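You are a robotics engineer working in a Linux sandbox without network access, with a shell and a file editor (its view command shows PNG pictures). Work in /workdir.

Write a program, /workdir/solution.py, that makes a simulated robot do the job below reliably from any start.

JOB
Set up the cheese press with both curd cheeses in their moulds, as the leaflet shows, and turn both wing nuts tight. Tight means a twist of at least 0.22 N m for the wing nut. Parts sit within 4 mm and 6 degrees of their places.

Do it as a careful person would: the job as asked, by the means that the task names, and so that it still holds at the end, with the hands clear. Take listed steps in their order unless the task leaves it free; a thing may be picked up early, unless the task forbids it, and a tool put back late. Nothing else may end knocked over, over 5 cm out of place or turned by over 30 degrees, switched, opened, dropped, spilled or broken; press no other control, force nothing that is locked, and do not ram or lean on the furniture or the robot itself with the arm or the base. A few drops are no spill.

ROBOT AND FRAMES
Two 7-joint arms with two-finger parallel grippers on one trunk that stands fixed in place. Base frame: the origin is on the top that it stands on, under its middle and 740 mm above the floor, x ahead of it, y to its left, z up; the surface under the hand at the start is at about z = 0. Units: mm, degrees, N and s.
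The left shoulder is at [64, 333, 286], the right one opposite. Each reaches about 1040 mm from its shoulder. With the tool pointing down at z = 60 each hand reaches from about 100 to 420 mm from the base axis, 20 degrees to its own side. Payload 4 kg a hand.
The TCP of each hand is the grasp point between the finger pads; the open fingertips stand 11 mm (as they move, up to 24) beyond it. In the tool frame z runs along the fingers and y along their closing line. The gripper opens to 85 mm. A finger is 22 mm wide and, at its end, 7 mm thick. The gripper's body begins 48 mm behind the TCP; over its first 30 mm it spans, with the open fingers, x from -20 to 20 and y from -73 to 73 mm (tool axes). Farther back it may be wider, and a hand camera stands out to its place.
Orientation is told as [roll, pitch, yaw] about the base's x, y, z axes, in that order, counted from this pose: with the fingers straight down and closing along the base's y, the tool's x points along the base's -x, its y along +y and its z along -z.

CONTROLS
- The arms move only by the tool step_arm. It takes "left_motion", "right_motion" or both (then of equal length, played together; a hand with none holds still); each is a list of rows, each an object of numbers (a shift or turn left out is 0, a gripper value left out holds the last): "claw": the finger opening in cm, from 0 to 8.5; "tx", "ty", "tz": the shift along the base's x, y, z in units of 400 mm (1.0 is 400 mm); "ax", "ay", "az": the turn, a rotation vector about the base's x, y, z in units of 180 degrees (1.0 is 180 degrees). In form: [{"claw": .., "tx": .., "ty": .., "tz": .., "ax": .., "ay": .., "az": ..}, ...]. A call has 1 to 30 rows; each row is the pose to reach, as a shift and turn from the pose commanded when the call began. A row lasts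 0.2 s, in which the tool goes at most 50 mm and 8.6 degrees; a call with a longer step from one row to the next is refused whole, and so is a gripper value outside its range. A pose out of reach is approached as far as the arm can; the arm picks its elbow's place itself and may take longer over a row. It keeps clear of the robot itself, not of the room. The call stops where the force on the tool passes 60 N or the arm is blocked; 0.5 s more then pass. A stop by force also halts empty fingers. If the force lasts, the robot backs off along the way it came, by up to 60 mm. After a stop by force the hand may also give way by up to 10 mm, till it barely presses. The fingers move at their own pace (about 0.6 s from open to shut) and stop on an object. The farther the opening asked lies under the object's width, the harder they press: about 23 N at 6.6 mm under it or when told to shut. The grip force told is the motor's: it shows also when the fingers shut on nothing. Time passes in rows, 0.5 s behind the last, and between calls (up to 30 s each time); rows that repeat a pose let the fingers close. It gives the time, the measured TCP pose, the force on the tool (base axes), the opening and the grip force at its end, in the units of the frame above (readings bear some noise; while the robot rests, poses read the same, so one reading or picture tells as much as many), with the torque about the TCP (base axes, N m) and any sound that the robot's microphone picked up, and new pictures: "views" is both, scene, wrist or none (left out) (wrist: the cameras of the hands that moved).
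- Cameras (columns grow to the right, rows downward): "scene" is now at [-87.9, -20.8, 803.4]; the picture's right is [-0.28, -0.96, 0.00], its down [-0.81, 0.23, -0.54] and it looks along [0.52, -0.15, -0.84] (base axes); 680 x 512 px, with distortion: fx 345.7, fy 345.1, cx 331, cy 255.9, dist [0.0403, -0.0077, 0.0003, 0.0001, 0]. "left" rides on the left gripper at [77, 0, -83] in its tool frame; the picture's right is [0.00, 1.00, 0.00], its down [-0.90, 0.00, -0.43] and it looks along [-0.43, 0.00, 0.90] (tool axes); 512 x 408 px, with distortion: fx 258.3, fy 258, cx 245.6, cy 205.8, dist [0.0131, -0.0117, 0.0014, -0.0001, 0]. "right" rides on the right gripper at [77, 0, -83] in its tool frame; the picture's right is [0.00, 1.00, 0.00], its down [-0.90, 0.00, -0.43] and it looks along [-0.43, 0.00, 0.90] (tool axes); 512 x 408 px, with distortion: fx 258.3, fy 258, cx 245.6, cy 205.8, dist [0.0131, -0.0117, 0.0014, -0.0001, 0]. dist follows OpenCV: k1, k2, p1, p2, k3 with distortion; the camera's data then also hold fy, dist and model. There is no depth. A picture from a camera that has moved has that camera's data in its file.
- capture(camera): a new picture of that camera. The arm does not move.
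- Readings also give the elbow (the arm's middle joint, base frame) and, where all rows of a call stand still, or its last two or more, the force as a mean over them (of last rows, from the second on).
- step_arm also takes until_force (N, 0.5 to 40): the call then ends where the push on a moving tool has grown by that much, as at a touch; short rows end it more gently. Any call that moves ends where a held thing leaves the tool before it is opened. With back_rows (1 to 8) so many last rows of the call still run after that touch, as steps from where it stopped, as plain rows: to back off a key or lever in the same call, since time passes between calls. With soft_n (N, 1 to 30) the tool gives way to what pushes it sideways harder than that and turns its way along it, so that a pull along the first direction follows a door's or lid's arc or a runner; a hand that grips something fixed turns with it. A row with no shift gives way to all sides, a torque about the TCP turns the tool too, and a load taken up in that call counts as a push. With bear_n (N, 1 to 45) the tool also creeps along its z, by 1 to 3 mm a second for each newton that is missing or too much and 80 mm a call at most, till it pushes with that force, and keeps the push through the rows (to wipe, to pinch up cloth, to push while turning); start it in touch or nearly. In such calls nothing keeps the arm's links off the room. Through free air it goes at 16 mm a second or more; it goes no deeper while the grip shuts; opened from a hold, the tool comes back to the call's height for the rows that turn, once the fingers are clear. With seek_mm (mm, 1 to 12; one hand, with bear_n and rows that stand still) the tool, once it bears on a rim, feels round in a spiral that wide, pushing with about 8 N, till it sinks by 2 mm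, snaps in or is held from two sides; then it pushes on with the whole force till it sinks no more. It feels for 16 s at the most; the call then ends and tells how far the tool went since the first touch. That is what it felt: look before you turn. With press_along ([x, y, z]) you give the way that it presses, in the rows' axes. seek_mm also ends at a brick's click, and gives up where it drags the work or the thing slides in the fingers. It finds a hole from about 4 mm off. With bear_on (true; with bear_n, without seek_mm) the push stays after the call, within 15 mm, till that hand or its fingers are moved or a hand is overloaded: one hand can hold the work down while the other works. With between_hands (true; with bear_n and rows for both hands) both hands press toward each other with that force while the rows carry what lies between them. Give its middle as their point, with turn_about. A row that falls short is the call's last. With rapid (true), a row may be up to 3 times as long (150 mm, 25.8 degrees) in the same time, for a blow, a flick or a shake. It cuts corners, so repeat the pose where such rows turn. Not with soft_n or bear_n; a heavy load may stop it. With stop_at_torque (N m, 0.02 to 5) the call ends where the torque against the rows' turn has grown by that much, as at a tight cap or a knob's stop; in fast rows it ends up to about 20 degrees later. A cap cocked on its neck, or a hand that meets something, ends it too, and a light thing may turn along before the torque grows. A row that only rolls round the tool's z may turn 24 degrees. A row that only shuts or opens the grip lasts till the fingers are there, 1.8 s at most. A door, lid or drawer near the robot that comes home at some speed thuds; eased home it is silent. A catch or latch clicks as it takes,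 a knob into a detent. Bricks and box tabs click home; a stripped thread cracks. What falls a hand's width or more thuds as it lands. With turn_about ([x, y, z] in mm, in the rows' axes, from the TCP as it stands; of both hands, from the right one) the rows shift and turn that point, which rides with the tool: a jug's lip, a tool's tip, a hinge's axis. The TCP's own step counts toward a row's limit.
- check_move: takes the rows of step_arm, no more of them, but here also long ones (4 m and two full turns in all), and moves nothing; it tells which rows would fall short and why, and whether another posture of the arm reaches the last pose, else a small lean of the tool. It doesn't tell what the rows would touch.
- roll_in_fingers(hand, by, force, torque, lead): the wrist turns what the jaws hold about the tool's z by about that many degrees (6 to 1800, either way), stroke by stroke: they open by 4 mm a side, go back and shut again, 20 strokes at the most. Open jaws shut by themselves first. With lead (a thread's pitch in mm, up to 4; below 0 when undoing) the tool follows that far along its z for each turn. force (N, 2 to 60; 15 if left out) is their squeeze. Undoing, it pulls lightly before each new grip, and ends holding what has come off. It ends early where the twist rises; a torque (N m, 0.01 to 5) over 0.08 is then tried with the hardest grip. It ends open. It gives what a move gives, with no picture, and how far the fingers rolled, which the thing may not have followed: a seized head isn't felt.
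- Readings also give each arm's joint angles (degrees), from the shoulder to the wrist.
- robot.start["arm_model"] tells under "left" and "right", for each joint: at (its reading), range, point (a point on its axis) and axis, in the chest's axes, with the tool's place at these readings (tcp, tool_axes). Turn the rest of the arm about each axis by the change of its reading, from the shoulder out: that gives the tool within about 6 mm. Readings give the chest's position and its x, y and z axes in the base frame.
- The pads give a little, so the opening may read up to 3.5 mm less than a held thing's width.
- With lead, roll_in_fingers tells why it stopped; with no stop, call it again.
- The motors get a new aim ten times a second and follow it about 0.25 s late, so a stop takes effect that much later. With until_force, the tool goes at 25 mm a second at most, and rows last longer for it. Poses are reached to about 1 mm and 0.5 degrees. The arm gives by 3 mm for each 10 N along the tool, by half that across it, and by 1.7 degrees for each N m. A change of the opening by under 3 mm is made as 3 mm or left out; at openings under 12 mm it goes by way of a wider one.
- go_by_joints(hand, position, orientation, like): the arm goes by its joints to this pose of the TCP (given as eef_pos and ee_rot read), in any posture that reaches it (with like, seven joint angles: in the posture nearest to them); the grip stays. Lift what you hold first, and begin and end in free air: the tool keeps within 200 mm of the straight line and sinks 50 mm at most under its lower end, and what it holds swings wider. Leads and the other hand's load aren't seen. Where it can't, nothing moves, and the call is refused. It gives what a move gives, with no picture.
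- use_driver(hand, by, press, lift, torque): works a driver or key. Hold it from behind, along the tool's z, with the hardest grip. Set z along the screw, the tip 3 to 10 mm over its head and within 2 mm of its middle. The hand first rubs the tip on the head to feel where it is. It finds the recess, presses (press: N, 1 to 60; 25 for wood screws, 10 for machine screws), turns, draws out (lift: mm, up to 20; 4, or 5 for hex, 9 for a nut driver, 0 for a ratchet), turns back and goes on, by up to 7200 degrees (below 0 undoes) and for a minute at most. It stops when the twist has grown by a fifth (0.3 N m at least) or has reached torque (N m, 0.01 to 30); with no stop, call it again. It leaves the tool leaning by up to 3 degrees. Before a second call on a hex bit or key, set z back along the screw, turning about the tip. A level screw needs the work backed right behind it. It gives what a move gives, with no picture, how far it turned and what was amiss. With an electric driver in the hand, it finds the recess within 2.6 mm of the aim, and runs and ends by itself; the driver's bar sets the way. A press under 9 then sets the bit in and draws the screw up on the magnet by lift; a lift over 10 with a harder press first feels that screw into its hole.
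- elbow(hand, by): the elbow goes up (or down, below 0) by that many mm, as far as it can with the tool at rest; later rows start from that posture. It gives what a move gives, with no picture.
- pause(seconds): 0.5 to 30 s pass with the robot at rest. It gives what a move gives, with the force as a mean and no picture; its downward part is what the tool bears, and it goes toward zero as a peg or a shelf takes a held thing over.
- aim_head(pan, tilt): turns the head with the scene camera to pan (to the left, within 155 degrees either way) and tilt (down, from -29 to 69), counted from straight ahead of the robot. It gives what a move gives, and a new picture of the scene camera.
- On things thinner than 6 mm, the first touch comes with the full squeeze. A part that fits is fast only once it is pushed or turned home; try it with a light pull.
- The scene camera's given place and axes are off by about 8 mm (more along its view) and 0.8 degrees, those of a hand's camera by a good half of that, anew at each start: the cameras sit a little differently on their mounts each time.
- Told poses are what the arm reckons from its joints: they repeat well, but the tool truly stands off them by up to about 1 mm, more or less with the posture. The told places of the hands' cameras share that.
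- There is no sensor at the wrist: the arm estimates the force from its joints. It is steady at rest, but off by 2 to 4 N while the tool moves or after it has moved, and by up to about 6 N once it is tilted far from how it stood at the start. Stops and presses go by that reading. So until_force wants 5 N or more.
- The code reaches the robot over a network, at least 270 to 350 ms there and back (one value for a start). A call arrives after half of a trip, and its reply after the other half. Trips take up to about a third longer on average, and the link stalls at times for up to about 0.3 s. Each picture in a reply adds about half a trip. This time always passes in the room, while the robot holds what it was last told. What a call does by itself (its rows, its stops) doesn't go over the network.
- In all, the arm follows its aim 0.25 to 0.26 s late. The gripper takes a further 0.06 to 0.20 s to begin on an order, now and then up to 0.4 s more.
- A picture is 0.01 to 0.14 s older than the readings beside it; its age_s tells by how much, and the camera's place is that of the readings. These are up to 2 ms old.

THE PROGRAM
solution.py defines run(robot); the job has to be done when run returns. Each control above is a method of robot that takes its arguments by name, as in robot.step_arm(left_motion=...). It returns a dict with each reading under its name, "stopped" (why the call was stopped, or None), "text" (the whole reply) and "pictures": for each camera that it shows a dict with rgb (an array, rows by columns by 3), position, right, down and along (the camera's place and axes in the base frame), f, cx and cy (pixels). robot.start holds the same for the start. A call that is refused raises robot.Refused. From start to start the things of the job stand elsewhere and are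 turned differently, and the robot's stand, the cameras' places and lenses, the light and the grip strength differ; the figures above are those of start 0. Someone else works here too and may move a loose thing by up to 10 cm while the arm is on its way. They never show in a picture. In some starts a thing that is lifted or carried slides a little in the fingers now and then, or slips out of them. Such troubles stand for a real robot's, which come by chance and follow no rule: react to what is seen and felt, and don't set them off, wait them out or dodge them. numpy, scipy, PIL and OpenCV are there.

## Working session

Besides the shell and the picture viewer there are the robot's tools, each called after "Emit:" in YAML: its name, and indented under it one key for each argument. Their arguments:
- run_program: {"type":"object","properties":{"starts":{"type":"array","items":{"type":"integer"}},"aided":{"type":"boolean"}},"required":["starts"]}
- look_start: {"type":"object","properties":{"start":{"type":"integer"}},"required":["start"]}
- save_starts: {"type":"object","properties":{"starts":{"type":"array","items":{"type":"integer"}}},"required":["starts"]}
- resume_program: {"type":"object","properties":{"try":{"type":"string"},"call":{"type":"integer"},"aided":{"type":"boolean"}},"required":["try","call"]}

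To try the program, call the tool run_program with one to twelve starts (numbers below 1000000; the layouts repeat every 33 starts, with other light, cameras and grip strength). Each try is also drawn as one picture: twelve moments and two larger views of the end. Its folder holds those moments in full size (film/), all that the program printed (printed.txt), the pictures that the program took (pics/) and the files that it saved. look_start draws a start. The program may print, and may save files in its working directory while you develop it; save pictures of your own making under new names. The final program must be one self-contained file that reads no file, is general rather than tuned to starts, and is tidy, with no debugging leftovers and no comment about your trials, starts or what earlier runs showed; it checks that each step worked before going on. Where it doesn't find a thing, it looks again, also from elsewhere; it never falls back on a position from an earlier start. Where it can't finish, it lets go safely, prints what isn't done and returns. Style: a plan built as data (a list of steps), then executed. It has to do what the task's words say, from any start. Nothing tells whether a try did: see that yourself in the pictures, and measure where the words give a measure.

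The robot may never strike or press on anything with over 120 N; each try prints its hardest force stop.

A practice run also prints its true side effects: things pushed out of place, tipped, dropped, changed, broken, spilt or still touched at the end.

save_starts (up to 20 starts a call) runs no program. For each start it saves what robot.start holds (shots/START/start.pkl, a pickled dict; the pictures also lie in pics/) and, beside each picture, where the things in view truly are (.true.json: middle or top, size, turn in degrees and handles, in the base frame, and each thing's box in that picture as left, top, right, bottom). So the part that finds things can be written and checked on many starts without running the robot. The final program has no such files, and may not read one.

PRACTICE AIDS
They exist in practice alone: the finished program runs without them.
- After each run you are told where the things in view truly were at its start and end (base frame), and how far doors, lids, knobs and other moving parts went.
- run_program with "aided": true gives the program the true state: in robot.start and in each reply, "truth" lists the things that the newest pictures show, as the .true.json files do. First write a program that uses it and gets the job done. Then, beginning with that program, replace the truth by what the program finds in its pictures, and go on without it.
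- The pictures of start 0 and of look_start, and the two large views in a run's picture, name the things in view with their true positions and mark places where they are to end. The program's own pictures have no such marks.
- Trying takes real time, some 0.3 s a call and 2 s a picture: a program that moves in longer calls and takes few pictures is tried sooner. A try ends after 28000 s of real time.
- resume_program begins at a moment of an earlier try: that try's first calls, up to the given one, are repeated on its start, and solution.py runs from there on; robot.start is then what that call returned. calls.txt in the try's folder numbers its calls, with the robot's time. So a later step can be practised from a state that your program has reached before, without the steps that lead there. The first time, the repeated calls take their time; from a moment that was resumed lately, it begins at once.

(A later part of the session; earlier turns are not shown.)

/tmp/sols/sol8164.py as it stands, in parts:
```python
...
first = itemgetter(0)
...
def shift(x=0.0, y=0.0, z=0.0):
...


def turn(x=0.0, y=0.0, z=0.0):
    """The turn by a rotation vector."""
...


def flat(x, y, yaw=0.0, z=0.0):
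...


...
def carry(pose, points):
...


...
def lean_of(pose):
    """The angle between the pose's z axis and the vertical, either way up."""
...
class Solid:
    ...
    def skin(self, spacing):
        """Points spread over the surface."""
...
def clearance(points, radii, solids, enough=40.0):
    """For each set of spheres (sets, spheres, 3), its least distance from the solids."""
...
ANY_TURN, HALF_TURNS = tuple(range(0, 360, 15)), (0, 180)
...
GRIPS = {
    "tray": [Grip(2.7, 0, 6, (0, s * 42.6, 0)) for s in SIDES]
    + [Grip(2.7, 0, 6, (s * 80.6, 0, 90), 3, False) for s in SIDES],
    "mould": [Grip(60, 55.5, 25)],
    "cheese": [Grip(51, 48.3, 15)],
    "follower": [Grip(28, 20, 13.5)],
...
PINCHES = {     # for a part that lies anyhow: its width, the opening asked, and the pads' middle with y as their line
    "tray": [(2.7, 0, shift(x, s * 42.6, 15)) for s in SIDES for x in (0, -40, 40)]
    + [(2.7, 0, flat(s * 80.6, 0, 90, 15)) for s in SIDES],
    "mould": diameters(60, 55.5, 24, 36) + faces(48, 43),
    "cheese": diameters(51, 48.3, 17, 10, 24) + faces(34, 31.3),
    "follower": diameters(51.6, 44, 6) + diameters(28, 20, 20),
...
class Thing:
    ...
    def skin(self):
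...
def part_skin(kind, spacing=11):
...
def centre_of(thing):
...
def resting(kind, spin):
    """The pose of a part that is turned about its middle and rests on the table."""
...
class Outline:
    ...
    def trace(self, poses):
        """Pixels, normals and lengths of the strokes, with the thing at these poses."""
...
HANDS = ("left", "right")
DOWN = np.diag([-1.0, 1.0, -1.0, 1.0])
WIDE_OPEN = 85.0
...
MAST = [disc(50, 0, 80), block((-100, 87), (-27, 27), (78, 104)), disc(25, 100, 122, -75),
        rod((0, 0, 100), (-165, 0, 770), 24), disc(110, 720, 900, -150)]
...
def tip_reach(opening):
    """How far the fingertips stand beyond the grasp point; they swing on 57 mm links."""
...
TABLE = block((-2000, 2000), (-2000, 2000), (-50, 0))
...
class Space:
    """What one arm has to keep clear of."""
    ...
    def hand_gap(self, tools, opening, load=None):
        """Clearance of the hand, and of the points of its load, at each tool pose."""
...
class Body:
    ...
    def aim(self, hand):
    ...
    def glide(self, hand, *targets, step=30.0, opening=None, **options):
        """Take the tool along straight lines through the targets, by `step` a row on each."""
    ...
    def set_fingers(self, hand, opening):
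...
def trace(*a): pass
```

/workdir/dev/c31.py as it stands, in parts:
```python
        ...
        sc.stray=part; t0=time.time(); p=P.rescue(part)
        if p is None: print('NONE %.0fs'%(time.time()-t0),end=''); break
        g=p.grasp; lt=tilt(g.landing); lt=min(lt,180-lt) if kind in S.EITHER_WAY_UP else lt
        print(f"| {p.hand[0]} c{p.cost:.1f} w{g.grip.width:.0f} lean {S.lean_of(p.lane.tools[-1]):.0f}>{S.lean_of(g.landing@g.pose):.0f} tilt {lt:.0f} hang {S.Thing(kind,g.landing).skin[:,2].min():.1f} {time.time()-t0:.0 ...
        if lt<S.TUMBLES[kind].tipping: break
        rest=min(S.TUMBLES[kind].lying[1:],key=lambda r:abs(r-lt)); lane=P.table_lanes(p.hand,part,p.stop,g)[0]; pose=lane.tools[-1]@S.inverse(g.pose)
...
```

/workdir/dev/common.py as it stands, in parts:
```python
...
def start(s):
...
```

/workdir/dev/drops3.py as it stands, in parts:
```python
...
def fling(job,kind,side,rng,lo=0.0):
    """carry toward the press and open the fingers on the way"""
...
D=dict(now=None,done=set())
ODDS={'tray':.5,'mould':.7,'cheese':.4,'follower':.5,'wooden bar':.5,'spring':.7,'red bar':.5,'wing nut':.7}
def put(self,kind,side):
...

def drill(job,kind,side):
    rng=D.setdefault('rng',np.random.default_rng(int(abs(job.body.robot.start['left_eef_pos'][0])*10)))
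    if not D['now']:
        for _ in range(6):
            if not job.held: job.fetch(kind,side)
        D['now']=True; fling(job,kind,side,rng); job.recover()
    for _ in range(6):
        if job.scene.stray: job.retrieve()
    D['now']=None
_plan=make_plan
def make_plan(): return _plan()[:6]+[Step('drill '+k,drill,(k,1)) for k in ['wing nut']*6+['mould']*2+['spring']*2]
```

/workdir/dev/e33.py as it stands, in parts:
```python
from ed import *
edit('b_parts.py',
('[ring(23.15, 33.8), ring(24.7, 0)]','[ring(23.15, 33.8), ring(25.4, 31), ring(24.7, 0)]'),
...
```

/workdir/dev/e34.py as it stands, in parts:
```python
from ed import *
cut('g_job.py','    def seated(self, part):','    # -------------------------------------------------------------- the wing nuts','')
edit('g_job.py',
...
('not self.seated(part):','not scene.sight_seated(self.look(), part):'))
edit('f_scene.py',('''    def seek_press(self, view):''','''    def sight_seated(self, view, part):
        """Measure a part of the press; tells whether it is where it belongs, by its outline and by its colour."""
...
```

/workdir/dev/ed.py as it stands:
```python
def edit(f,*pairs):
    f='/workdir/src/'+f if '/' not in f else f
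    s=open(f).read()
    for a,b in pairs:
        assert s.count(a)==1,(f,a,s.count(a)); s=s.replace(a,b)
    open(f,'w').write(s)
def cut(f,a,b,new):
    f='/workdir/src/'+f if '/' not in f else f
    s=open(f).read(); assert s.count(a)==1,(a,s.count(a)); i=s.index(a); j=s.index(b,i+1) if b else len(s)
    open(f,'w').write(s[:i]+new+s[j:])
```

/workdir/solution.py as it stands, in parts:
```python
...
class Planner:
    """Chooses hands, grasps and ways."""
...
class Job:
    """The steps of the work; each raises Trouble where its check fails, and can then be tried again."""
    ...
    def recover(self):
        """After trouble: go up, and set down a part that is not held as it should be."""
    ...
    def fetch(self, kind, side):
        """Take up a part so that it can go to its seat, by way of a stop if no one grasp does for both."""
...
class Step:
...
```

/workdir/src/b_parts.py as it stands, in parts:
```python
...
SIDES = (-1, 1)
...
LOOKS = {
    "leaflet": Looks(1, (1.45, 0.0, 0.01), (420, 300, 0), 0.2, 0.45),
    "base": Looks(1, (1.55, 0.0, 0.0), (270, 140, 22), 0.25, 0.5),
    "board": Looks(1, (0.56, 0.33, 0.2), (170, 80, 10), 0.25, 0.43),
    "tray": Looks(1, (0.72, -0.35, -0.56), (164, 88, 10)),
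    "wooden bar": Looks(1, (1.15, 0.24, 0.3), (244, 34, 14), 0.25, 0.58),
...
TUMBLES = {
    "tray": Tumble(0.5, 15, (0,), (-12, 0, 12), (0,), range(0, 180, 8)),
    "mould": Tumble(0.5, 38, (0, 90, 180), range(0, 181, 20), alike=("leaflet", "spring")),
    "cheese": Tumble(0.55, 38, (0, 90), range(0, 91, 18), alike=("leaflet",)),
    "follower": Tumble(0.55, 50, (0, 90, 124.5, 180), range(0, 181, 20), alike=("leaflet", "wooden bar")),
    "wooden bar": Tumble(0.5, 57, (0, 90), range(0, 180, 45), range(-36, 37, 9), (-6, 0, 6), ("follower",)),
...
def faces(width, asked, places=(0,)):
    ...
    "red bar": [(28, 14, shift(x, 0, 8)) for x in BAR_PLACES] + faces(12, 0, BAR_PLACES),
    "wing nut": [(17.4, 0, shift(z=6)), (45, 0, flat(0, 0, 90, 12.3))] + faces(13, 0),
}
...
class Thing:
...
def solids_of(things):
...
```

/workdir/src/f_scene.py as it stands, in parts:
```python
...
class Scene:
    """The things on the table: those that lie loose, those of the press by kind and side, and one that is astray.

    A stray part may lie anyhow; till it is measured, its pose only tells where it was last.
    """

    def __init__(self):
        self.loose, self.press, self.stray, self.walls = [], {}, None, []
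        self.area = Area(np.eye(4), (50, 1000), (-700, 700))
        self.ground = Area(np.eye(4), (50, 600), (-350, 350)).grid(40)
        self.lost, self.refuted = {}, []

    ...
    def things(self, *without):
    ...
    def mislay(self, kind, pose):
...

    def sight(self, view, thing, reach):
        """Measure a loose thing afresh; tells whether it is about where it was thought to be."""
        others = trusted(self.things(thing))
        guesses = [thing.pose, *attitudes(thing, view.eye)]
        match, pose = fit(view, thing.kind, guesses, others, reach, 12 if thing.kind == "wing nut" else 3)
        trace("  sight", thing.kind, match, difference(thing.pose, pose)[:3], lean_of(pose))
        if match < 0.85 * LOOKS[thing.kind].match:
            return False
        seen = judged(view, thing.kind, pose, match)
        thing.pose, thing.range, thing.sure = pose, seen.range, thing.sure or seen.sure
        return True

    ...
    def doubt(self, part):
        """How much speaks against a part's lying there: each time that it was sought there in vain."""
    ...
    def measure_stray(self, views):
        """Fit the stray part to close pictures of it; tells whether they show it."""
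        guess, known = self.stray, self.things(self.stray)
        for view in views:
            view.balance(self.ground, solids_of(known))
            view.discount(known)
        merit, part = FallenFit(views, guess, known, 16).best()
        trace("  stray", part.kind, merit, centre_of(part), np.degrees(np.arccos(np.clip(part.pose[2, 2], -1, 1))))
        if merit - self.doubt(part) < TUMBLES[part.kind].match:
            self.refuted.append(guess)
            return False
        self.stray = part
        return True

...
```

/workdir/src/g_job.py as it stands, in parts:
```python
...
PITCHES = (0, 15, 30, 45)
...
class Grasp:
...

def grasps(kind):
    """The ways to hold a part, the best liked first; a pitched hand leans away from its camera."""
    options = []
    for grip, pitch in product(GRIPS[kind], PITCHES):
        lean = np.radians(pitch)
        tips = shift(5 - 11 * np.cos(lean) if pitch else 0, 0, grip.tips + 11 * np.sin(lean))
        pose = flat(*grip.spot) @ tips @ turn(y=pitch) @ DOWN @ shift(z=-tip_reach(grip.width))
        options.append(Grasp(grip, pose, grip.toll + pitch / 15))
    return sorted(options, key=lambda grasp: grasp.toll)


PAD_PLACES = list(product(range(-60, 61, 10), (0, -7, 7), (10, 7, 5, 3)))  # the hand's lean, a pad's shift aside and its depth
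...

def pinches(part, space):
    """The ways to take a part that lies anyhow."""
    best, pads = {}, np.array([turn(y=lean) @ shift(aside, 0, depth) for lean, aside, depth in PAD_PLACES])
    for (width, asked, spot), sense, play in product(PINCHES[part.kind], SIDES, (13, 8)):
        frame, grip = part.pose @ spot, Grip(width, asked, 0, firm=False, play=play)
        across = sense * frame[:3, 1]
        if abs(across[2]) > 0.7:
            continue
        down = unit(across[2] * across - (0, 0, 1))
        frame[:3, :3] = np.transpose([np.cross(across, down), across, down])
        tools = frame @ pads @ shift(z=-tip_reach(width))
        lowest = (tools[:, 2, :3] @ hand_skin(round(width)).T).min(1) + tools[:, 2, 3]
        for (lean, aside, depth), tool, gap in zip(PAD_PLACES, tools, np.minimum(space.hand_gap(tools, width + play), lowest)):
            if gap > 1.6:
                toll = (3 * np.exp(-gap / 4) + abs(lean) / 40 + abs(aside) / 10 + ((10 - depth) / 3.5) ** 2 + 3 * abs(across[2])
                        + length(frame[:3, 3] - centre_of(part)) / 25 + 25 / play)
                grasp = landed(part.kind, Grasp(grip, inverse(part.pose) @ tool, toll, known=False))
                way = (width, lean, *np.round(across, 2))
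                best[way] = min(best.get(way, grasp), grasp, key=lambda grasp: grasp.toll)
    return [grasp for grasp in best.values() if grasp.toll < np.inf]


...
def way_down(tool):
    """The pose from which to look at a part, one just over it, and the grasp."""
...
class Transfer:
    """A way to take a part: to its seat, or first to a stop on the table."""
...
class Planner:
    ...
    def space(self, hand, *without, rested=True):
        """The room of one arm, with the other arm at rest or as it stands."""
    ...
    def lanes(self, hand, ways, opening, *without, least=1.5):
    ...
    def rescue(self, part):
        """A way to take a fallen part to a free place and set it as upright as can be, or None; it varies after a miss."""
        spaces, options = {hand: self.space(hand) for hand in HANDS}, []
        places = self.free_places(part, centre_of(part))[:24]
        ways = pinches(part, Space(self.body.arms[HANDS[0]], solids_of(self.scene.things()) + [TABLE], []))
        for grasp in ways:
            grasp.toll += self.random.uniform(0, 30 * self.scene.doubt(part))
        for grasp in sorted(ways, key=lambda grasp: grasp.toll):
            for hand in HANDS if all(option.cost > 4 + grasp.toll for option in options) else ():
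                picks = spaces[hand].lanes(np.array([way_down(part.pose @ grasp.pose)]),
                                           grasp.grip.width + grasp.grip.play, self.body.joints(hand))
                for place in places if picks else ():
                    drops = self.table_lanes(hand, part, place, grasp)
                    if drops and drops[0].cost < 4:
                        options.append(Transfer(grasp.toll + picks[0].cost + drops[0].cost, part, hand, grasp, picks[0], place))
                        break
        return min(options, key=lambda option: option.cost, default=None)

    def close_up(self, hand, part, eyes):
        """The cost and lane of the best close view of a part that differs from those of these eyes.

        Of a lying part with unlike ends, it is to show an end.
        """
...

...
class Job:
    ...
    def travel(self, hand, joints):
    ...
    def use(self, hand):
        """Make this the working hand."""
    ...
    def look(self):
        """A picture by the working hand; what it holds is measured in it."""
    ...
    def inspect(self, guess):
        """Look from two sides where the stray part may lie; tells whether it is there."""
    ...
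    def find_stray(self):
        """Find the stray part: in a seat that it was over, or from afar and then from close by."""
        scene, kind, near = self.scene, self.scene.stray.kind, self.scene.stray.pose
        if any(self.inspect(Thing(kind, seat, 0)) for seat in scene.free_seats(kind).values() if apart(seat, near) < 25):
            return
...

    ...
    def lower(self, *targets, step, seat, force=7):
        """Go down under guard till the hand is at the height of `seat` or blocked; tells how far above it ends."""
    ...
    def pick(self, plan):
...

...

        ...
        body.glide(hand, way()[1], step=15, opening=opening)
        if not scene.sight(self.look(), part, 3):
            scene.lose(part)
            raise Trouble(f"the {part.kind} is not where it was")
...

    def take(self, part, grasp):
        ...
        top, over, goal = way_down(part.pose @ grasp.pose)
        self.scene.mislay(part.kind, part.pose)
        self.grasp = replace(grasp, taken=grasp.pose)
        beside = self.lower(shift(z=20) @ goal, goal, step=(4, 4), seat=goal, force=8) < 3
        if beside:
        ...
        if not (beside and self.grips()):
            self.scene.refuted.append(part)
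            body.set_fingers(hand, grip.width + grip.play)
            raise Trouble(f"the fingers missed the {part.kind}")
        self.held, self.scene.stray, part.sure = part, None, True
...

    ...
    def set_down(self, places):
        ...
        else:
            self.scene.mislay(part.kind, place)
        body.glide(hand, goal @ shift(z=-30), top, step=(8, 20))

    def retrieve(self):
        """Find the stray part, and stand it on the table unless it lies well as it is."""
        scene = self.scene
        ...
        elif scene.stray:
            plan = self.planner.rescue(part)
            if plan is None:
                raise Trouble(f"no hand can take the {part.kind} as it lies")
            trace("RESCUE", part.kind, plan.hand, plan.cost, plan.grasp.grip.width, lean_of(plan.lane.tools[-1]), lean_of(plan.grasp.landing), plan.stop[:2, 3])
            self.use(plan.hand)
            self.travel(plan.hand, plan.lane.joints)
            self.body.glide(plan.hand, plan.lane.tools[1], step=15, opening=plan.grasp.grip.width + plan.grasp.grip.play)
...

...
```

```bash
cd /workdir/dev; cp -r ../src ../src_before_019; cat plan.py; python3 - <<'E'
from ed import *
edit('b_parts.py',
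('''    "wing nut": [(17.4, 0, shift(z=6)), (45, 0, flat(0, 0, 90, 12.3))] + faces(13, 0),''',
'''    "wing nut": [(17.4, 0, flat(0, 0, yaw, 6)) for yaw in (0, 28, -28)] + [(45, 0, flat(0, 0, 90, 12.3))] + faces(13, 0)
    + [(4.6, 0, shift(s * 21, 0, 12)) for s in SIDES],'''))
edit('f_scene.py',
('''    def sight(self, view, thing, reach):
''','''    def sight(self, view, thing, reach, least=0.0):
'''),
('''        if match < 0.85 * LOOKS[thing.kind].match:
''','''        if match < max(least, 0.85 * LOOKS[thing.kind].match):
'''),
('''        if merit - self.doubt(part) < TUMBLES[part.kind].match:''','''        if merit - min(self.doubt(part), 0.07) < TUMBLES[part.kind].match:'''),
('''    A stray part may lie anyhow; till it is measured, its pose only tells where it was last.''',
'''    A stray part may lie anyhow; till it is measured or set down, its pose only tells where it was last.'''))
edit('g_job.py',
('''def pinches(part, space):
    """The ways to take a part that lies anyhow."""
''','''def pinches(part, arm, solids):
    """The ways to take a part that lies anyhow among these solids, with nothing else between the fingers."""
    coming, closing = Space(arm, solids + part.solids + [TABLE], []), Space(arm, solids, [])
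'''),
('''        for (lean, aside, depth), tool, gap in zip(PAD_PLACES, tools, np.minimum(space.hand_gap(tools, width + play), lowest)):
''','''        gaps = np.min([coming.hand_gap(tools, width + play), closing.hand_gap(tools, width) + 1, lowest], 0)
        for (lean, aside, depth), tool, gap in zip(PAD_PLACES, tools, gaps):
'''),
('''pinches(part, Space(self.body.arms[HANDS[0]], solids_of(self.scene.things()) + [TABLE], []))''','''pinches(part, self.body.arms[HANDS[0]], solids_of(self.scene.things(part)))'''),
('''        """Find the stray part: in a seat that it was over, or from afar and then from close by."""
        scene, kind, near = self.scene, self.scene.stray.kind, self.scene.stray.pose
''','''        """Find the stray part: where it was left, in a seat that it was over, or from afar and then from close by."""
        scene, kind, near = self.scene, self.scene.stray.kind, self.scene.stray.pose
        if scene.stray in scene.things() and self.inspect(scene.stray):
            return
        scene.mislay(kind, near)
'''),
('''        if not scene.sight(self.look(), part, 3):
''','''        if not scene.sight(self.look(), part, 3, 0 if part.sure else 0.38):
'''),
('''        self.scene.mislay(part.kind, part.pose)
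        self.grasp = replace(grasp, taken=grasp.pose)
''','''        self.scene.stray, self.grasp = part, replace(grasp, taken=grasp.pose)
'''),
('''            self.scene.mislay(part.kind, place)
''','''            self.scene.stray = Thing(part.kind, place, 0)
'''),
('''            self.scene.refuted.append(part)
            body.set_fingers(hand, grip.width + grip.play)
''','''            self.scene.refuted.append(replace(part))
            body.set_fingers(hand, grip.width + grip.play)
'''))
E
G=12 timeout 500 python3 c31.py 5 "[('wing nut',0)]*5+[('wing nut',90)]*4+[('wing nut',135)]*4+[('spring',90)]*3"
```

```text
import sys,time; from common import *; import load; S=load.load()
np.set_printoptions(precision=2,suppress=True,linewidth=200)
class R: pass
def mkjob(s):
    r=R(); r.start=start(s); job=S.Job(r); T=things_of(S,truth(s)); sc=job.scene
    sc.press={('base',0):[t for t in T if t.kind=='base'][0]}; sc.loose=[t for t in T if t.kind!='base']; sc.set_leaflet(sc.loose_ones('leaflet')[0]); return job
if __name__=='__main__':
  for s in map(int,sys.argv[1:]):
    job=mkjob(s); sc=job.scene; P=job.planner; row=[]; t0=time.time(); hand='right'
    for step in S.make_plan():
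        if step.action==S.Job.put:
            kind,side=step.arguments; parts=sc.loose_ones(kind)
            plans=[p for t in parts for p in [P.transfer(t,t.pose,side,hand)] if p]
            plans=plans or [p for t in parts for p in [P.relay(t,side)] if p]
            if plans:
                p=min(plans,key=lambda p:p.cost); hand=p.hand; row.append(f"{kind[:3]}:{'RELAY' if p.stop is not None else ''}{hand[0]}{S.lean_of(p.grasp.pose):.0f}{'*' if p.grasp.grip.toll else ''}/{p.cost:.0f}"); sc.loose.remove(p.part)
            else: row.append(kind+(':NONE' if parts else ':-'))
            sc.press[kind,side]=S.Thing(kind,sc.seat(kind,side))
        if step.action==S.Job.screw and step.text.endswith('tight'): row.append('T:'+','.join(f'{h[0]}{l[0].cost:.1f}' for h in S.HANDS for l in [P.nut_lanes(h,step.arguments[0])] if l))
    print(s,*row,f'{time.time()-t0:.0f}s',flush=True)
22 wing nut 0 [ 291.26 -115.3 ] gap 6 | l c9.5 w5 lean 0>0 tilt 0 hang 0.0 7s 
26 wing nut 0 [472.83 248.24] gap 6 | l c12.5 w5 lean 30>30 tilt 0 hang -0.0 6s 
20 wing nut 0 [430.68 242.17] gap 1 | r c9.5 w5 lean 0>0 tilt 0 hang 0.0 5s 
18 wing nut 0 [354.33 292.01] gap 1 | r c9.5 w5 lean 0>0 tilt 0 hang 0.0 5s 
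0 wing nut 0 [497.11  30.17] gap 4 | r c9.4 w5 lean 0>0 tilt 0 hang 0.0 5s 
7 wing nut 90 [648.16  60.76] gap 5 | l c28.0 w13 lean 0>0 tilt 90 hang 0.0 2s | l c15.0 w45 lean 0>60 tilt 30 hang 0.0 2s 
17 wing nut 90 [289.03  41.56] gap 11 | r c17.0 w45 lean 30>30 tilt 30 hang 0.0 2s 
15 wing nut 90 [507.23 -68.03] gap 2 | l c19.4 w45 lean 10>60 tilt 20 hang 0.0 2s 
5 wing nut 90 [446.93 116.37] gap 8 | r c28.3 w45 lean 0>0 tilt 90 hang 0.0 2s | l c16.6 w45 lean 0>60 tilt 30 hang 0.0 5s 
23 wing nut 135 [325.09  96.04] gap 1 NONE 3s
9 wing nut 135 [357.73  73.43] gap 5 NONE 3s
13 wing nut 135 [458.68 -31.64] gap 5 NONE 3s
26 wing nut 135 [441.78 279.98] gap 10 NONE 3s
29 spring 90 [271.87  81.6 ] gap 11 | r c27.2 w24 lean 0>0 tilt 90 hang 0.0 11s | r c15.6 w20 lean 30>40 tilt 20 hang 0.0 8s 
2 spring 90 [155.97 -47.84] gap 1 | l c34.4 w20 lean 10>10 tilt 90 hang 0.0 9s | l c13.0 w20 lean 60>30 tilt 0 hang 0.0 6s 
9 spring 90 [ 165.42 -175.11] gap 12 | l c15.8 w20 lean 30>40 tilt 20 hang 0.0 11s 
```

```bash
cd /workdir/dev; timeout 500 python3 c31.py 6 "[('wing nut',135)]*8"; python3 - <<'E'
from plan import *
for t in (90,135):
    p=S.resting('wing nut',S.turn(x=t)); print(t,[ (w,(p@s)[2,3].round(1)) for w,a,s in S.PINCHES['wing nut']], S.Thing('wing nut',p).skin[:,2].max())
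E
```

```text
14 wing nut 135 [315.25 166.61] gap 33 | r c34.5 w45 lean 0>40 tilt 95 hang 2.3 3s | r c15.9 w45 lean 0>60 tilt 30 hang 0.0 3s 
17 wing nut 135 [298.69  41.71] gap 6 NONE 2s
15 wing nut 135 [510.49 -58.2 ] gap 5 NONE 2s
28 wing nut 135 [570.12 246.08] gap 19 | l c34.7 w45 lean 0>40 tilt 95 hang 2.3 3s | l c15.2 w45 lean 0>60 tilt 30 hang 0.0 1s 
1 wing nut 135 [493.93 342.2 ] gap 32 | l c32.3 w45 lean 0>40 tilt 95 hang 0.0 2s | l c13.8 w45 lean 0>60 tilt 30 hang 0.0 1s 
27 wing nut 135 [433.51 -18.8 ] gap 5 | r c32.1 w45 lean 0>40 tilt 95 hang 0.0 3s | r c14.9 w45 lean 0>60 tilt 30 hang 0.0 2s 
25 wing nut 135 [205.11  11.4 ] gap 26 | r c34.3 w45 lean 0>40 tilt 95 hang 0.0 2s | l c15.6 w45 lean 0>60 tilt 30 hang 0.0 1s 
22 wing nut 135 [168.76 223.71] gap 40 | r c32.2 w45 lean 0>40 tilt 95 hang 0.0 1s | r c15.2 w45 lean 0>60 tilt 30 hang 0.0 1s 
90 [(17.4, np.float64(8.7)), (17.4, np.float64(8.7)), (17.4, np.float64(8.7)), (45, np.float64(8.7)), (13, np.float64(8.7)), (4.6, np.float64(8.7)), (4.6, np.float64(8.7))] 17.4
135 [(17.4, np.float64(9.7)), (17.4, np.float64(9.7)), (17.4, np.float64(9.7)), (45, np.float64(5.2)), (13, np.float64(9.3)), (4.6, np.float64(5.4)), (4.6, np.float64(5.4))] 20.081832585697953
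```

```bash
cd /workdir/dev; python3 - <<'E'
from ed import *
edit('g_job.py',
('''    def close_up(self, hand, part, eyes):
''','''    def drag(self, part):
        """A way to draw a hard part that no pinch fits into the open, with the shut fingertips on its top, or None."""
        skin, options = carry(part.pose, part_skin(part.kind, 5)), []
        foot, crown = skin[:, 2].min(), shift(*centre_of(part)[:2], skin[:, 2].max())
        solids = [solid for solid in solids_of(self.scene.things(part)) + MAST if solid.skin(99)[:, 2].max() > foot + 4]
        moves = np.array([35 * turn(z=yaw)[:3, 0] for yaw in ANY_TURN])
        gaps = np.transpose([clearance(skin + share * moves[:, None], 0, solids) for share in np.linspace(0, 1, 8)])
        gains = np.where(gaps.min(1) > np.minimum(gaps[:, 0], 0) - 3, gaps[:, -1] - gaps[:, 0], 0)
        tools = [crown @ turn(z=yaw) @ tip_down(0, 0, pitch) for yaw, pitch in product(range(0, 360, 30), PITCHES)]
        for index, hand in product(np.argsort(-gains)[:6], HANDS):
            move = shift(*moves[index])
            ways = [[*way_down(tool), move @ tool, move @ way_down(tool)[0]] for tool in tools]
            for lane in self.lanes(hand, ways, 0, part) if gains[index] > 4 and part.kind != "cheese" else ():
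                cost = lane.cost + lean_of(lane.tools[0]) / 20 - gains[index] / 5 + self.random.uniform(0, 2)
                options.append(Transfer(cost, part, hand, None, lane, move @ part.pose))
        return min(options, key=lambda option: option.cost, default=None)

    def close_up(self, hand, part, eyes):
'''),
('''def grasps(kind):
    """The ways to hold a part, the best liked first; a pitched hand leans away from its camera."""
    options = []
    for grip, pitch in product(GRIPS[kind], PITCHES):
        lean = np.radians(pitch)
        tips = shift(5 - 11 * np.cos(lean) if pitch else 0, 0, grip.tips + 11 * np.sin(lean))
        pose = flat(*grip.spot) @ tips @ turn(y=pitch) @ DOWN @ shift(z=-tip_reach(grip.width))
        options.append(Grasp(grip, pose, grip.toll + pitch / 15))
    return sorted(options, key=lambda grasp: grasp.toll)
''','''def tip_down(opening, height, pitch):
    """The tool over the origin with its fingertips at a height; a pitched hand leans away from its camera."""
    lean = np.radians(pitch)
    tips = shift(5 - 11 * np.cos(lean) if pitch else 0, 0, height + 11 * np.sin(lean))
    return tips @ turn(y=pitch) @ DOWN @ shift(z=-tip_reach(opening))


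def grasps(kind):
    """The ways to hold a part, the best liked first."""
    return sorted((Grasp(grip, flat(*grip.spot) @ tip_down(grip.width, grip.tips, pitch), grip.toll + pitch / 15)
                   for grip, pitch in product(GRIPS[kind], PITCHES)), key=lambda grasp: grasp.toll)
'''),
('''    def retrieve(self):
''','''    def draw_out(self, plan):
        body, hand = self.body, plan.hand
        _, over, touch, end, top = plan.lane.tools
        body.set_fingers(hand, 0)
        self.travel(hand, plan.lane.joints)
        body.glide(hand, over, step=15)
        self.lower(shift(z=4) @ touch, shift(z=-6) @ touch, step=(4, 1.2), seat=touch, force=6)
        self.scene.stray = Thing(plan.part.kind, plan.stop, 0)
        body.glide(hand, shift(*(end - touch)[:2, 3], -1.5) @ body.aim(hand), step=4, until_force=18)
        body.glide(hand, shift(z=25) @ body.aim(hand), top, step=(8, 20))
        body.set_fingers(hand, WIDE_OPEN)

    def retrieve(self):
'''),
('''            plan = self.planner.rescue(part)
''','''            plan = self.planner.rescue(part) or self.planner.drag(part)
'''),
('''            trace("RESCUE", part.kind, plan.hand, plan.cost, plan.grasp.grip.width, lean_of(plan.lane.tools[-1]), lean_of(plan.grasp.landing), plan.stop[:2, 3])
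            self.use(plan.hand)
''','''            trace("RESCUE", part.kind, plan.hand, plan.cost, plan.grasp.grip.width if plan.grasp else "DRAG", lean_of(plan.lane.tools[-1]), plan.grasp and lean_of(plan.grasp.landing), plan.stop[:2, 3])
            self.use(plan.hand)
            if plan.grasp is None:
                self.draw_out(plan)
                return
'''))
s=open('c31.py').read()
s=s.replace("        if p is None: print('NONE","""        if p is None:
            p=P.drag(part)
            if p: print(f"| DRAG {p.hand[0]} c{p.cost:.1f} lean {S.lean_of(p.lane.tools[0]):.0f} {time.time()-t0:.0f}s",end=' '); part=S.Thing(kind,p.stop,0); continue
        if p is None: print('NONE""")
open('c31.py','w').write(s)
E
G=8 timeout 550 python3 c31.py 5 "[('wing nut',135)]*8+[('wing nut',90)]*5"
```

```text
22 wing nut 135 [ 291.26 -115.3 ] gap 6 | DRAG l c-5.0 lean 0 6s | l c32.7 w45 lean 0>40 tilt 95 hang 0.0 4s | l c15.5 w45 lean 0>60 tilt 30 hang 0.0 1s 
26 wing nut 135 [472.83 248.24] gap 3 | DRAG l c-4.6 lean 0 6s | l c33.0 w45 lean 0>40 tilt 95 hang 0.0 3s | l c14.6 w45 lean 0>60 tilt 30 hang 0.0 1s 
20 wing nut 135 [453.45 122.1 ] gap 5 | DRAG r c-5.8 lean 0 4s | r c33.9 w45 lean 0>40 tilt 95 hang 0.0 3s | l c14.9 w45 lean 0>60 tilt 30 hang 0.0 3s 
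18 wing nut 135 [367.94  15.11] gap 4 | DRAG l c-5.8 lean 0 4s | l c32.8 w45 lean 0>40 tilt 95 hang 0.0 2s | l c15.8 w45 lean 50>30 tilt 10 hang 1.2 2s 
26 wing nut 135 [462.06 261.78] gap 5 | DRAG l c-5.4 lean 0 6s | l c33.2 w45 lean 0>40 tilt 95 hang 0.0 3s | l c15.2 w45 lean 0>60 tilt 30 hang 0.0 2s 
12 wing nut 135 [415.48  56.72] gap 4 | DRAG l c-2.9 lean 0 5s | r c33.6 w45 lean 0>40 tilt 95 hang 0.0 3s | l c14.8 w45 lean 50>30 tilt 10 hang 1.2 2s 
19 wing nut 135 [523.91 -53.92] gap 6 | DRAG l c-2.1 lean 0 5s | l c32.6 w45 lean 0>40 tilt 95 hang 0.0 2s | l c15.8 w45 lean 40>30 tilt 20 hang 0.3 2s 
19 wing nut 135 [476.95  30.92] gap 1 | r c34.6 w45 lean 0>0 tilt 135 hang 0.0 2s | l c32.4 w45 lean 0>40 tilt 95 hang 0.0 2s | l c15.8 w45 lean 40>30 tilt 20 hang 0.3 2s 
30 wing nut 90 [484.88 233.65] gap 4 | l c19.1 w45 lean 10>50 tilt 30 hang 3.5 2s 
18 wing nut 90 [355.29 299.27] gap 3 | DRAG r c-4.5 lean 15 5s | l c15.7 w45 lean 50>30 tilt 10 hang 1.2 2s 
12 wing nut 90 [330.08 226.43] gap 7 | r c15.6 w45 lean 50>30 tilt 10 hang 1.2 2s 
16 wing nut 90 [401.12 204.53] gap 6 | r c27.8 w13 lean 0>0 tilt 90 hang 0.0 2s | r c16.1 w45 lean 0>60 tilt 30 hang 0.0 2s 
3 wing nut 90 [410.86 249.67] gap 6 | r c28.0 w13 lean 0>0 tilt 90 hang 0.0 2s | r c17.0 w45 lean 0>60 tilt 30 hang 0.0 4s 
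```

```bash
cd /workdir/dev; python3 - <<'E'
s=open('drops3.py').read()
s=s[:s.index('def drill(')]
s=s.replace("ODDS={'tray':.5,'mould':.7,'cheese':.4,'follower':.5,'wooden bar':.5,'spring':.7,'red bar':.5,'wing nut':.7}","ODDS={'mould':1,'wing nut':3,'spring':1}")
s+='''
def drill(job,kind,side):
    rng=D.setdefault('rng',np.random.default_rng(int(abs(job.body.robot.start['left_eef_pos'][0])*10)))
    if (kind,side) in job.scene.press: return
    if not D['now']:
        for _ in range(6):
            if not job.held: job.fetch(kind,side)
        D['now']=True; D['drag']=kind=='wing nut' and rng.random()<0.3; fling(job,kind,side,rng,0.3); job.recover()
    for _ in range(6):
        if job.scene.stray: job.retrieve()
    D['now']=None
_rescue=Planner.rescue
def rescue(self,part):
    if D.get('drag'):
        D['drag']=False; p=self.drag(part)
        if p: return p
    return _rescue(self,part)
Planner.rescue=rescue
_plan=make_plan
def make_plan():
    out=[]
    for st in _plan():
        if st.action==Job.put: out+=[Step('drill '+st.arguments[0],drill,st.arguments)]*ODDS.get(st.arguments[0],0)
        out.append(st)
    return out
'''
open('drops4.py','w').write(s)
E
python3 load.py drops4; cd ..; python3 -m pyflakes solution.py 2>/dev/null | head; python3 -c "import ast;ast.parse(open('/workdir/solution.py').read())"
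```

```text
(no output)
```

Emit:
run_program:
  starts: [67,80,95,72]
  aided: true

```text
start 67: the program ran to its end; ended at 1426 s after 460 calls; force stops 0; side effects: none; picture: runs/019_start67/film.png
truly, at the start (base frame, mm): cheese press base middle [497.0, 1.0, 80.0], turned 95.0 degrees; whey tray middle [409.0, 259.0, 9.0], turned -88.0 degrees; wooden press bar middle [234.0, -42.0, 8.0], turned 108.0 degrees; red top bar middle [594.0, -386.0, 6.0], turned 84.0 degrees; cheese mould middle [226.0, 335.0, 24.0], turned 51.0 degrees; curd cheese middle [542.0, -198.0, 17.0], turned -112.0 degrees; wooden follower middle [306.0, 241.0, 14.0], turned 31.0 degrees; press spring middle [459.0, -516.0, 12.0], turned -177.0 degrees; cheese mould middle [566.0, 226.0, 24.0], turned 60.0 degrees; curd cheese middle [400.0, -278.0, 27.0], turned -50.0 degrees; wooden follower middle [352.0, 480.0, 14.0], turned -55.0 degrees; press spring middle [430.0, -420.0, 12.0], turned -14.0 degrees; wing nut middle [549.0, 360.0, 9.0], turned -86.0 degrees; wing nut middle [352.0, 54.0, 9.0], turned 25.0 degrees; curd board middle [425.0, -281.0, 5.0], turned -94.0 degrees; cheese press leaflet middle [737.0, -14.0, 133.0], turned -91.0 degrees
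truly, at the end (base frame, mm): cheese press base middle [497.0, 1.0, 80.0], turned 95.0 degrees; whey tray middle [498.0, 0.0, 33.0], turned -86.0 degrees; wooden press bar middle [234.0, -42.0, 8.0], turned 108.0 degrees; red top bar middle [594.0, -386.0, 6.0], turned 84.0 degrees; cheese mould middle [502.0, -39.0, 52.0], turned 123.0 degrees; curd cheese middle [443.0, 244.0, 17.0], turned 46.0 degrees; wooden follower middle [306.0, 241.0, 14.0], turned 31.0 degrees; press spring middle [459.0, -516.0, 12.0], turned -177.0 degrees; cheese mould middle [496.0, 39.0, 52.0], turned -143.0 degrees; curd cheese middle [400.0, -278.0, 27.0], turned -50.0 degrees; wooden follower middle [352.0, 480.0, 14.0], turned -55.0 degrees; press spring middle [430.0, -420.0, 12.0], turned -14.0 degrees; wing nut middle [549.0, 360.0, 9.0], turned -86.0 degrees; wing nut middle [352.0, 54.0, 9.0], turned 25.0 degrees
set the first cheese in its place: the cheese jams 10 mm over its seat
set the first cheese in its place: the cheese jams 12 mm over its seat
set the first cheese in its place: the cheese jams 4 mm over its seat
set the first cheese in its place: the cheese jams 4 mm over its seat
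set the first cheese in its place: the cheese jams 13 mm over its seat
set the first cheese in its place: the cheese jams 12 mm over its seat
set the first cheese in its place: the cheese jams 5 mm over its seat
set the first cheese in its place: the cheese jams 12 mm over its seat
set the first cheese in its place: the cheese jams 12 mm over its seat
Not done: set the first cheese in its place; set the second cheese in its place; set the first follower in its place; set the second follower in its place; set the wooden bar in its place; drill spring; set the first spring in its place; drill spring; set the second spring in its place; set the red bar in its place; drill wing nut; drill wing nut; drill wing nut; set the first wing nut in its place; drill wing nut; drill wing nut; drill wing nut; set the second wing nut in its place; turn the first wing nut down to the bar; turn the second wing nut tight; turn the first wing nut tight; try the second wing nut again

start 80: the program ran to its end; ended at 1971 s after 598 calls; force stops 0; side effects: none; picture: runs/019_start80/film.png
truly, at the start (base frame, mm): cheese press base middle [336.0, -103.0, 80.0], turned 42.0 degrees; whey tray middle [170.0, 120.0, 9.0], turned -48.0 degrees; wooden press bar middle [639.0, -223.0, 8.0], turned 140.0 degrees; red top bar middle [807.0, -154.0, 6.0], turned -40.0 degrees; cheese mould middle [394.0, 136.0, 24.0], turned -155.0 degrees; curd cheese middle [645.0, -382.0, 17.0], turned 148.0 degrees; wooden follower middle [109.0, 9.0, 14.0], turned -154.0 degrees; press spring middle [499.0, -430.0, 12.0], turned -178.0 degrees; cheese mould middle [-67.0, 134.0, 24.0], turned 20.0 degrees; curd cheese middle [382.0, -288.0, 17.0], turned 91.0 degrees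; wooden follower middle [306.0, 321.0, 14.0], turned -119.0 degrees; press spring middle [745.0, -205.0, 12.0], turned 9.0 degrees; wing nut middle [266.0, 210.0, 9.0], turned -102.0 degrees; wing nut middle [543.0, 0.0, 9.0], turned -142.0 degrees; curd board middle [541.0, -258.0, 5.0], turned -45.0 degrees; cheese press leaflet middle [577.0, 191.0, 133.0], turned -47.0 degrees
truly, at the end (base frame, mm): cheese press base middle [336.0, -103.0, 80.0], turned 42.0 degrees; whey tray middle [336.0, -103.0, 33.0], turned -138.0 degrees; wooden press bar middle [336.0, -104.0, 102.0], turned 41.0 degrees; red top bar middle [807.0, -154.0, 6.0], turned -40.0 degrees; cheese mould middle [366.0, -78.0, 52.0], turned -158.0 degrees; curd cheese middle [365.0, -78.0, 49.0], turned 158.0 degrees; wooden follower middle [366.0, -77.0, 80.0], turned 139.0 degrees; press spring middle [411.0, -37.0, 122.0], turned -121.0 degrees; cheese mould middle [307.0, -130.0, 52.0], turned -61.0 degrees; wooden follower middle [306.0, -129.0, 80.0], turned -77.0 degrees; press spring middle [464.0, -291.0, 10.0], turned -150.0 degrees; wing nut middle [266.0, 210.0, 9.0], turned -102.0 degrees; wing nut middle [543.0, 0.0, 9.0], turned -142.0 degrees
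set the first follower in its place: the right arm was stopped: stopped in row 7 (right hand): the held thing left the tool; the commanded pose is now the measured one
set the second follower in its place: the follower is not where it was
drill spring: the right arm was stopped: stopped (right hand): the held thing left the tool; the commanded pose is now the measured one
drill spring: no spring is to be found
set the second spring in its place: no spring is to be found
set the second spring in its place: no spring is to be found
set the second spring in its place: no spring is to be found
set the second spring in its place: no spring is to be found
Not done: set the second spring in its place; set the red bar in its place; drill wing nut; drill wing nut; drill wing nut; set the first wing nut in its place; drill wing nut; drill wing nut; drill wing nut; set the second wing nut in its place; turn the first wing nut down to the bar; turn the second wing nut tight; turn the first wing nut tight; try the second wing nut again

start 95: the program ran to its end; ended at 2458 s after 746 calls; force stops 0; side effects: none; picture: runs/019_start95/film.png
truly, at the start (base frame, mm): cheese press base middle [338.0, 149.0, 80.0], turned -51.0 degrees; whey tray middle [448.0, 311.0, 9.0], turned 147.0 degrees; wooden press bar middle [250.0, -205.0, 8.0], turned 35.0 degrees; red top bar middle [230.0, -370.0, 6.0], turned 56.0 degrees; cheese mould middle [724.0, 120.0, 24.0], turned -170.0 degrees; curd cheese middle [408.0, -91.0, 17.0], turned -49.0 degrees; wooden follower middle [592.0, 321.0, 14.0], turned -37.0 degrees; press spring middle [226.0, -6.0, 12.0], turned 166.0 degrees; cheese mould middle [592.0, 153.0, 24.0], turned -3.0 degrees; curd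 cheese middle [212.0, -99.0, 27.0], turned -103.0 degrees; wooden follower middle [765.0, 286.0, 14.0], turned -62.0 degrees; press spring middle [166.0, 42.0, 12.0], turned -158.0 degrees; wing nut middle [479.0, -6.0, 9.0], turned 85.0 degrees; wing nut middle [566.0, 459.0, 9.0], turned -49.0 degrees; cheese press leaflet middle [570.0, -181.0, 133.0], turned -142.0 degrees; curd board middle [153.0, -110.0, 5.0], turned -140.0 degrees
truly, at the end (base frame, mm): cheese press base middle [338.0, 149.0, 80.0], turned -51.0 degrees; whey tray middle [338.0, 149.0, 33.0], turned 129.0 degrees; wooden press bar middle [338.0, 148.0, 102.0], turned 129.0 degrees; red top bar middle [338.0, 149.0, 140.0], turned 129.0 degrees; cheese mould middle [361.0, 118.0, 52.0], turned 118.0 degrees; wooden follower middle [312.0, 180.0, 80.0], turned -84.0 degrees; press spring middle [402.0, 71.0, 121.0], turned -127.0 degrees; cheese mould middle [312.0, 180.0, 52.0], turned 5.0 degrees; wooden follower middle [362.0, 119.0, 80.0], turned -173.0 degrees; wing nut middle [402.0, 70.0, 154.0], turned -87.0 degrees; wing nut middle [273.0, 228.0, 156.0], turned 109.0 degrees
drill wing nut: the fingers missed the wing nut
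The press is set up and both wing nuts are tight.

start 72: the program ran to its end; ended at 1364 s after 441 calls; force stops 0; side effects: none; picture: runs/019_start72/film.png
truly, at the start (base frame, mm): cheese press base middle [255.0, -47.0, 80.0], turned 138.0 degrees; whey tray middle [180.0, 193.0, 9.0], turned 174.0 degrees; wooden press bar middle [564.0, -392.0, 8.0], turned -101.0 degrees; red top bar middle [650.0, -409.0, 6.0], turned -89.0 degrees; cheese mould middle [516.0, 36.0, 24.0], turned -146.0 degrees; curd cheese middle [293.0, -498.0, 17.0], turned 115.0 degrees; wooden follower middle [426.0, 324.0, 14.0], turned -84.0 degrees; press spring middle [423.0, -427.0, 12.0], turned 126.0 degrees; cheese mould middle [522.0, 195.0, 24.0], turned -60.0 degrees; curd cheese middle [307.0, -377.0, 27.0], turned 56.0 degrees; wooden follower middle [502.0, 318.0, 14.0], turned 91.0 degrees; press spring middle [206.0, -281.0, 12.0], turned 3.0 degrees; wing nut middle [487.0, -68.0, 9.0], turned -79.0 degrees; wing nut middle [344.0, 289.0, 9.0], turned -54.0 degrees; cheese press leaflet middle [688.0, 0.0, 133.0], turned -87.0 degrees; curd board middle [342.0, -331.0, 5.0], turned -92.0 degrees
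truly, at the end (base frame, mm): cheese press base middle [255.0, -47.0, 80.0], turned 138.0 degrees; whey tray middle [256.0, -46.0, 33.0], turned 138.0 degrees; wooden press bar middle [255.0, -47.0, 102.0], turned -42.0 degrees; red top bar middle [255.0, -47.0, 140.0], turned -42.0 degrees; cheese mould middle [284.0, -73.0, 52.0], turned -145.0 degrees; wooden follower middle [227.0, -20.0, 80.0], turned -173.0 degrees; press spring middle [180.0, 21.0, 122.0], turned -96.0 degrees; cheese mould middle [227.0, -19.0, 52.0], turned -148.0 degrees; wooden follower middle [284.0, -72.0, 80.0], turned 63.0 degrees; press spring middle [330.0, -114.0, 122.0], turned 128.0 degrees; wing nut middle [350.0, 19.0, 9.0], turned -63.0 degrees; wing nut middle [173.0, 34.0, 33.0], turned 27.0 degrees
drill wing nut: no hand can take the wing nut as it lies
drill wing nut: no hand can take the wing nut as it lies
drill wing nut: no hand can take the wing nut as it lies
drill wing nut: no hand can take the wing nut as it lies
Not done: drill wing nut; drill wing nut; set the first wing nut in its place; drill wing nut; drill wing nut; drill wing nut; set the second wing nut in its place; turn the first wing nut down to the bar; turn the second wing nut tight; turn the first wing nut tight; try the second wing nut again
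```

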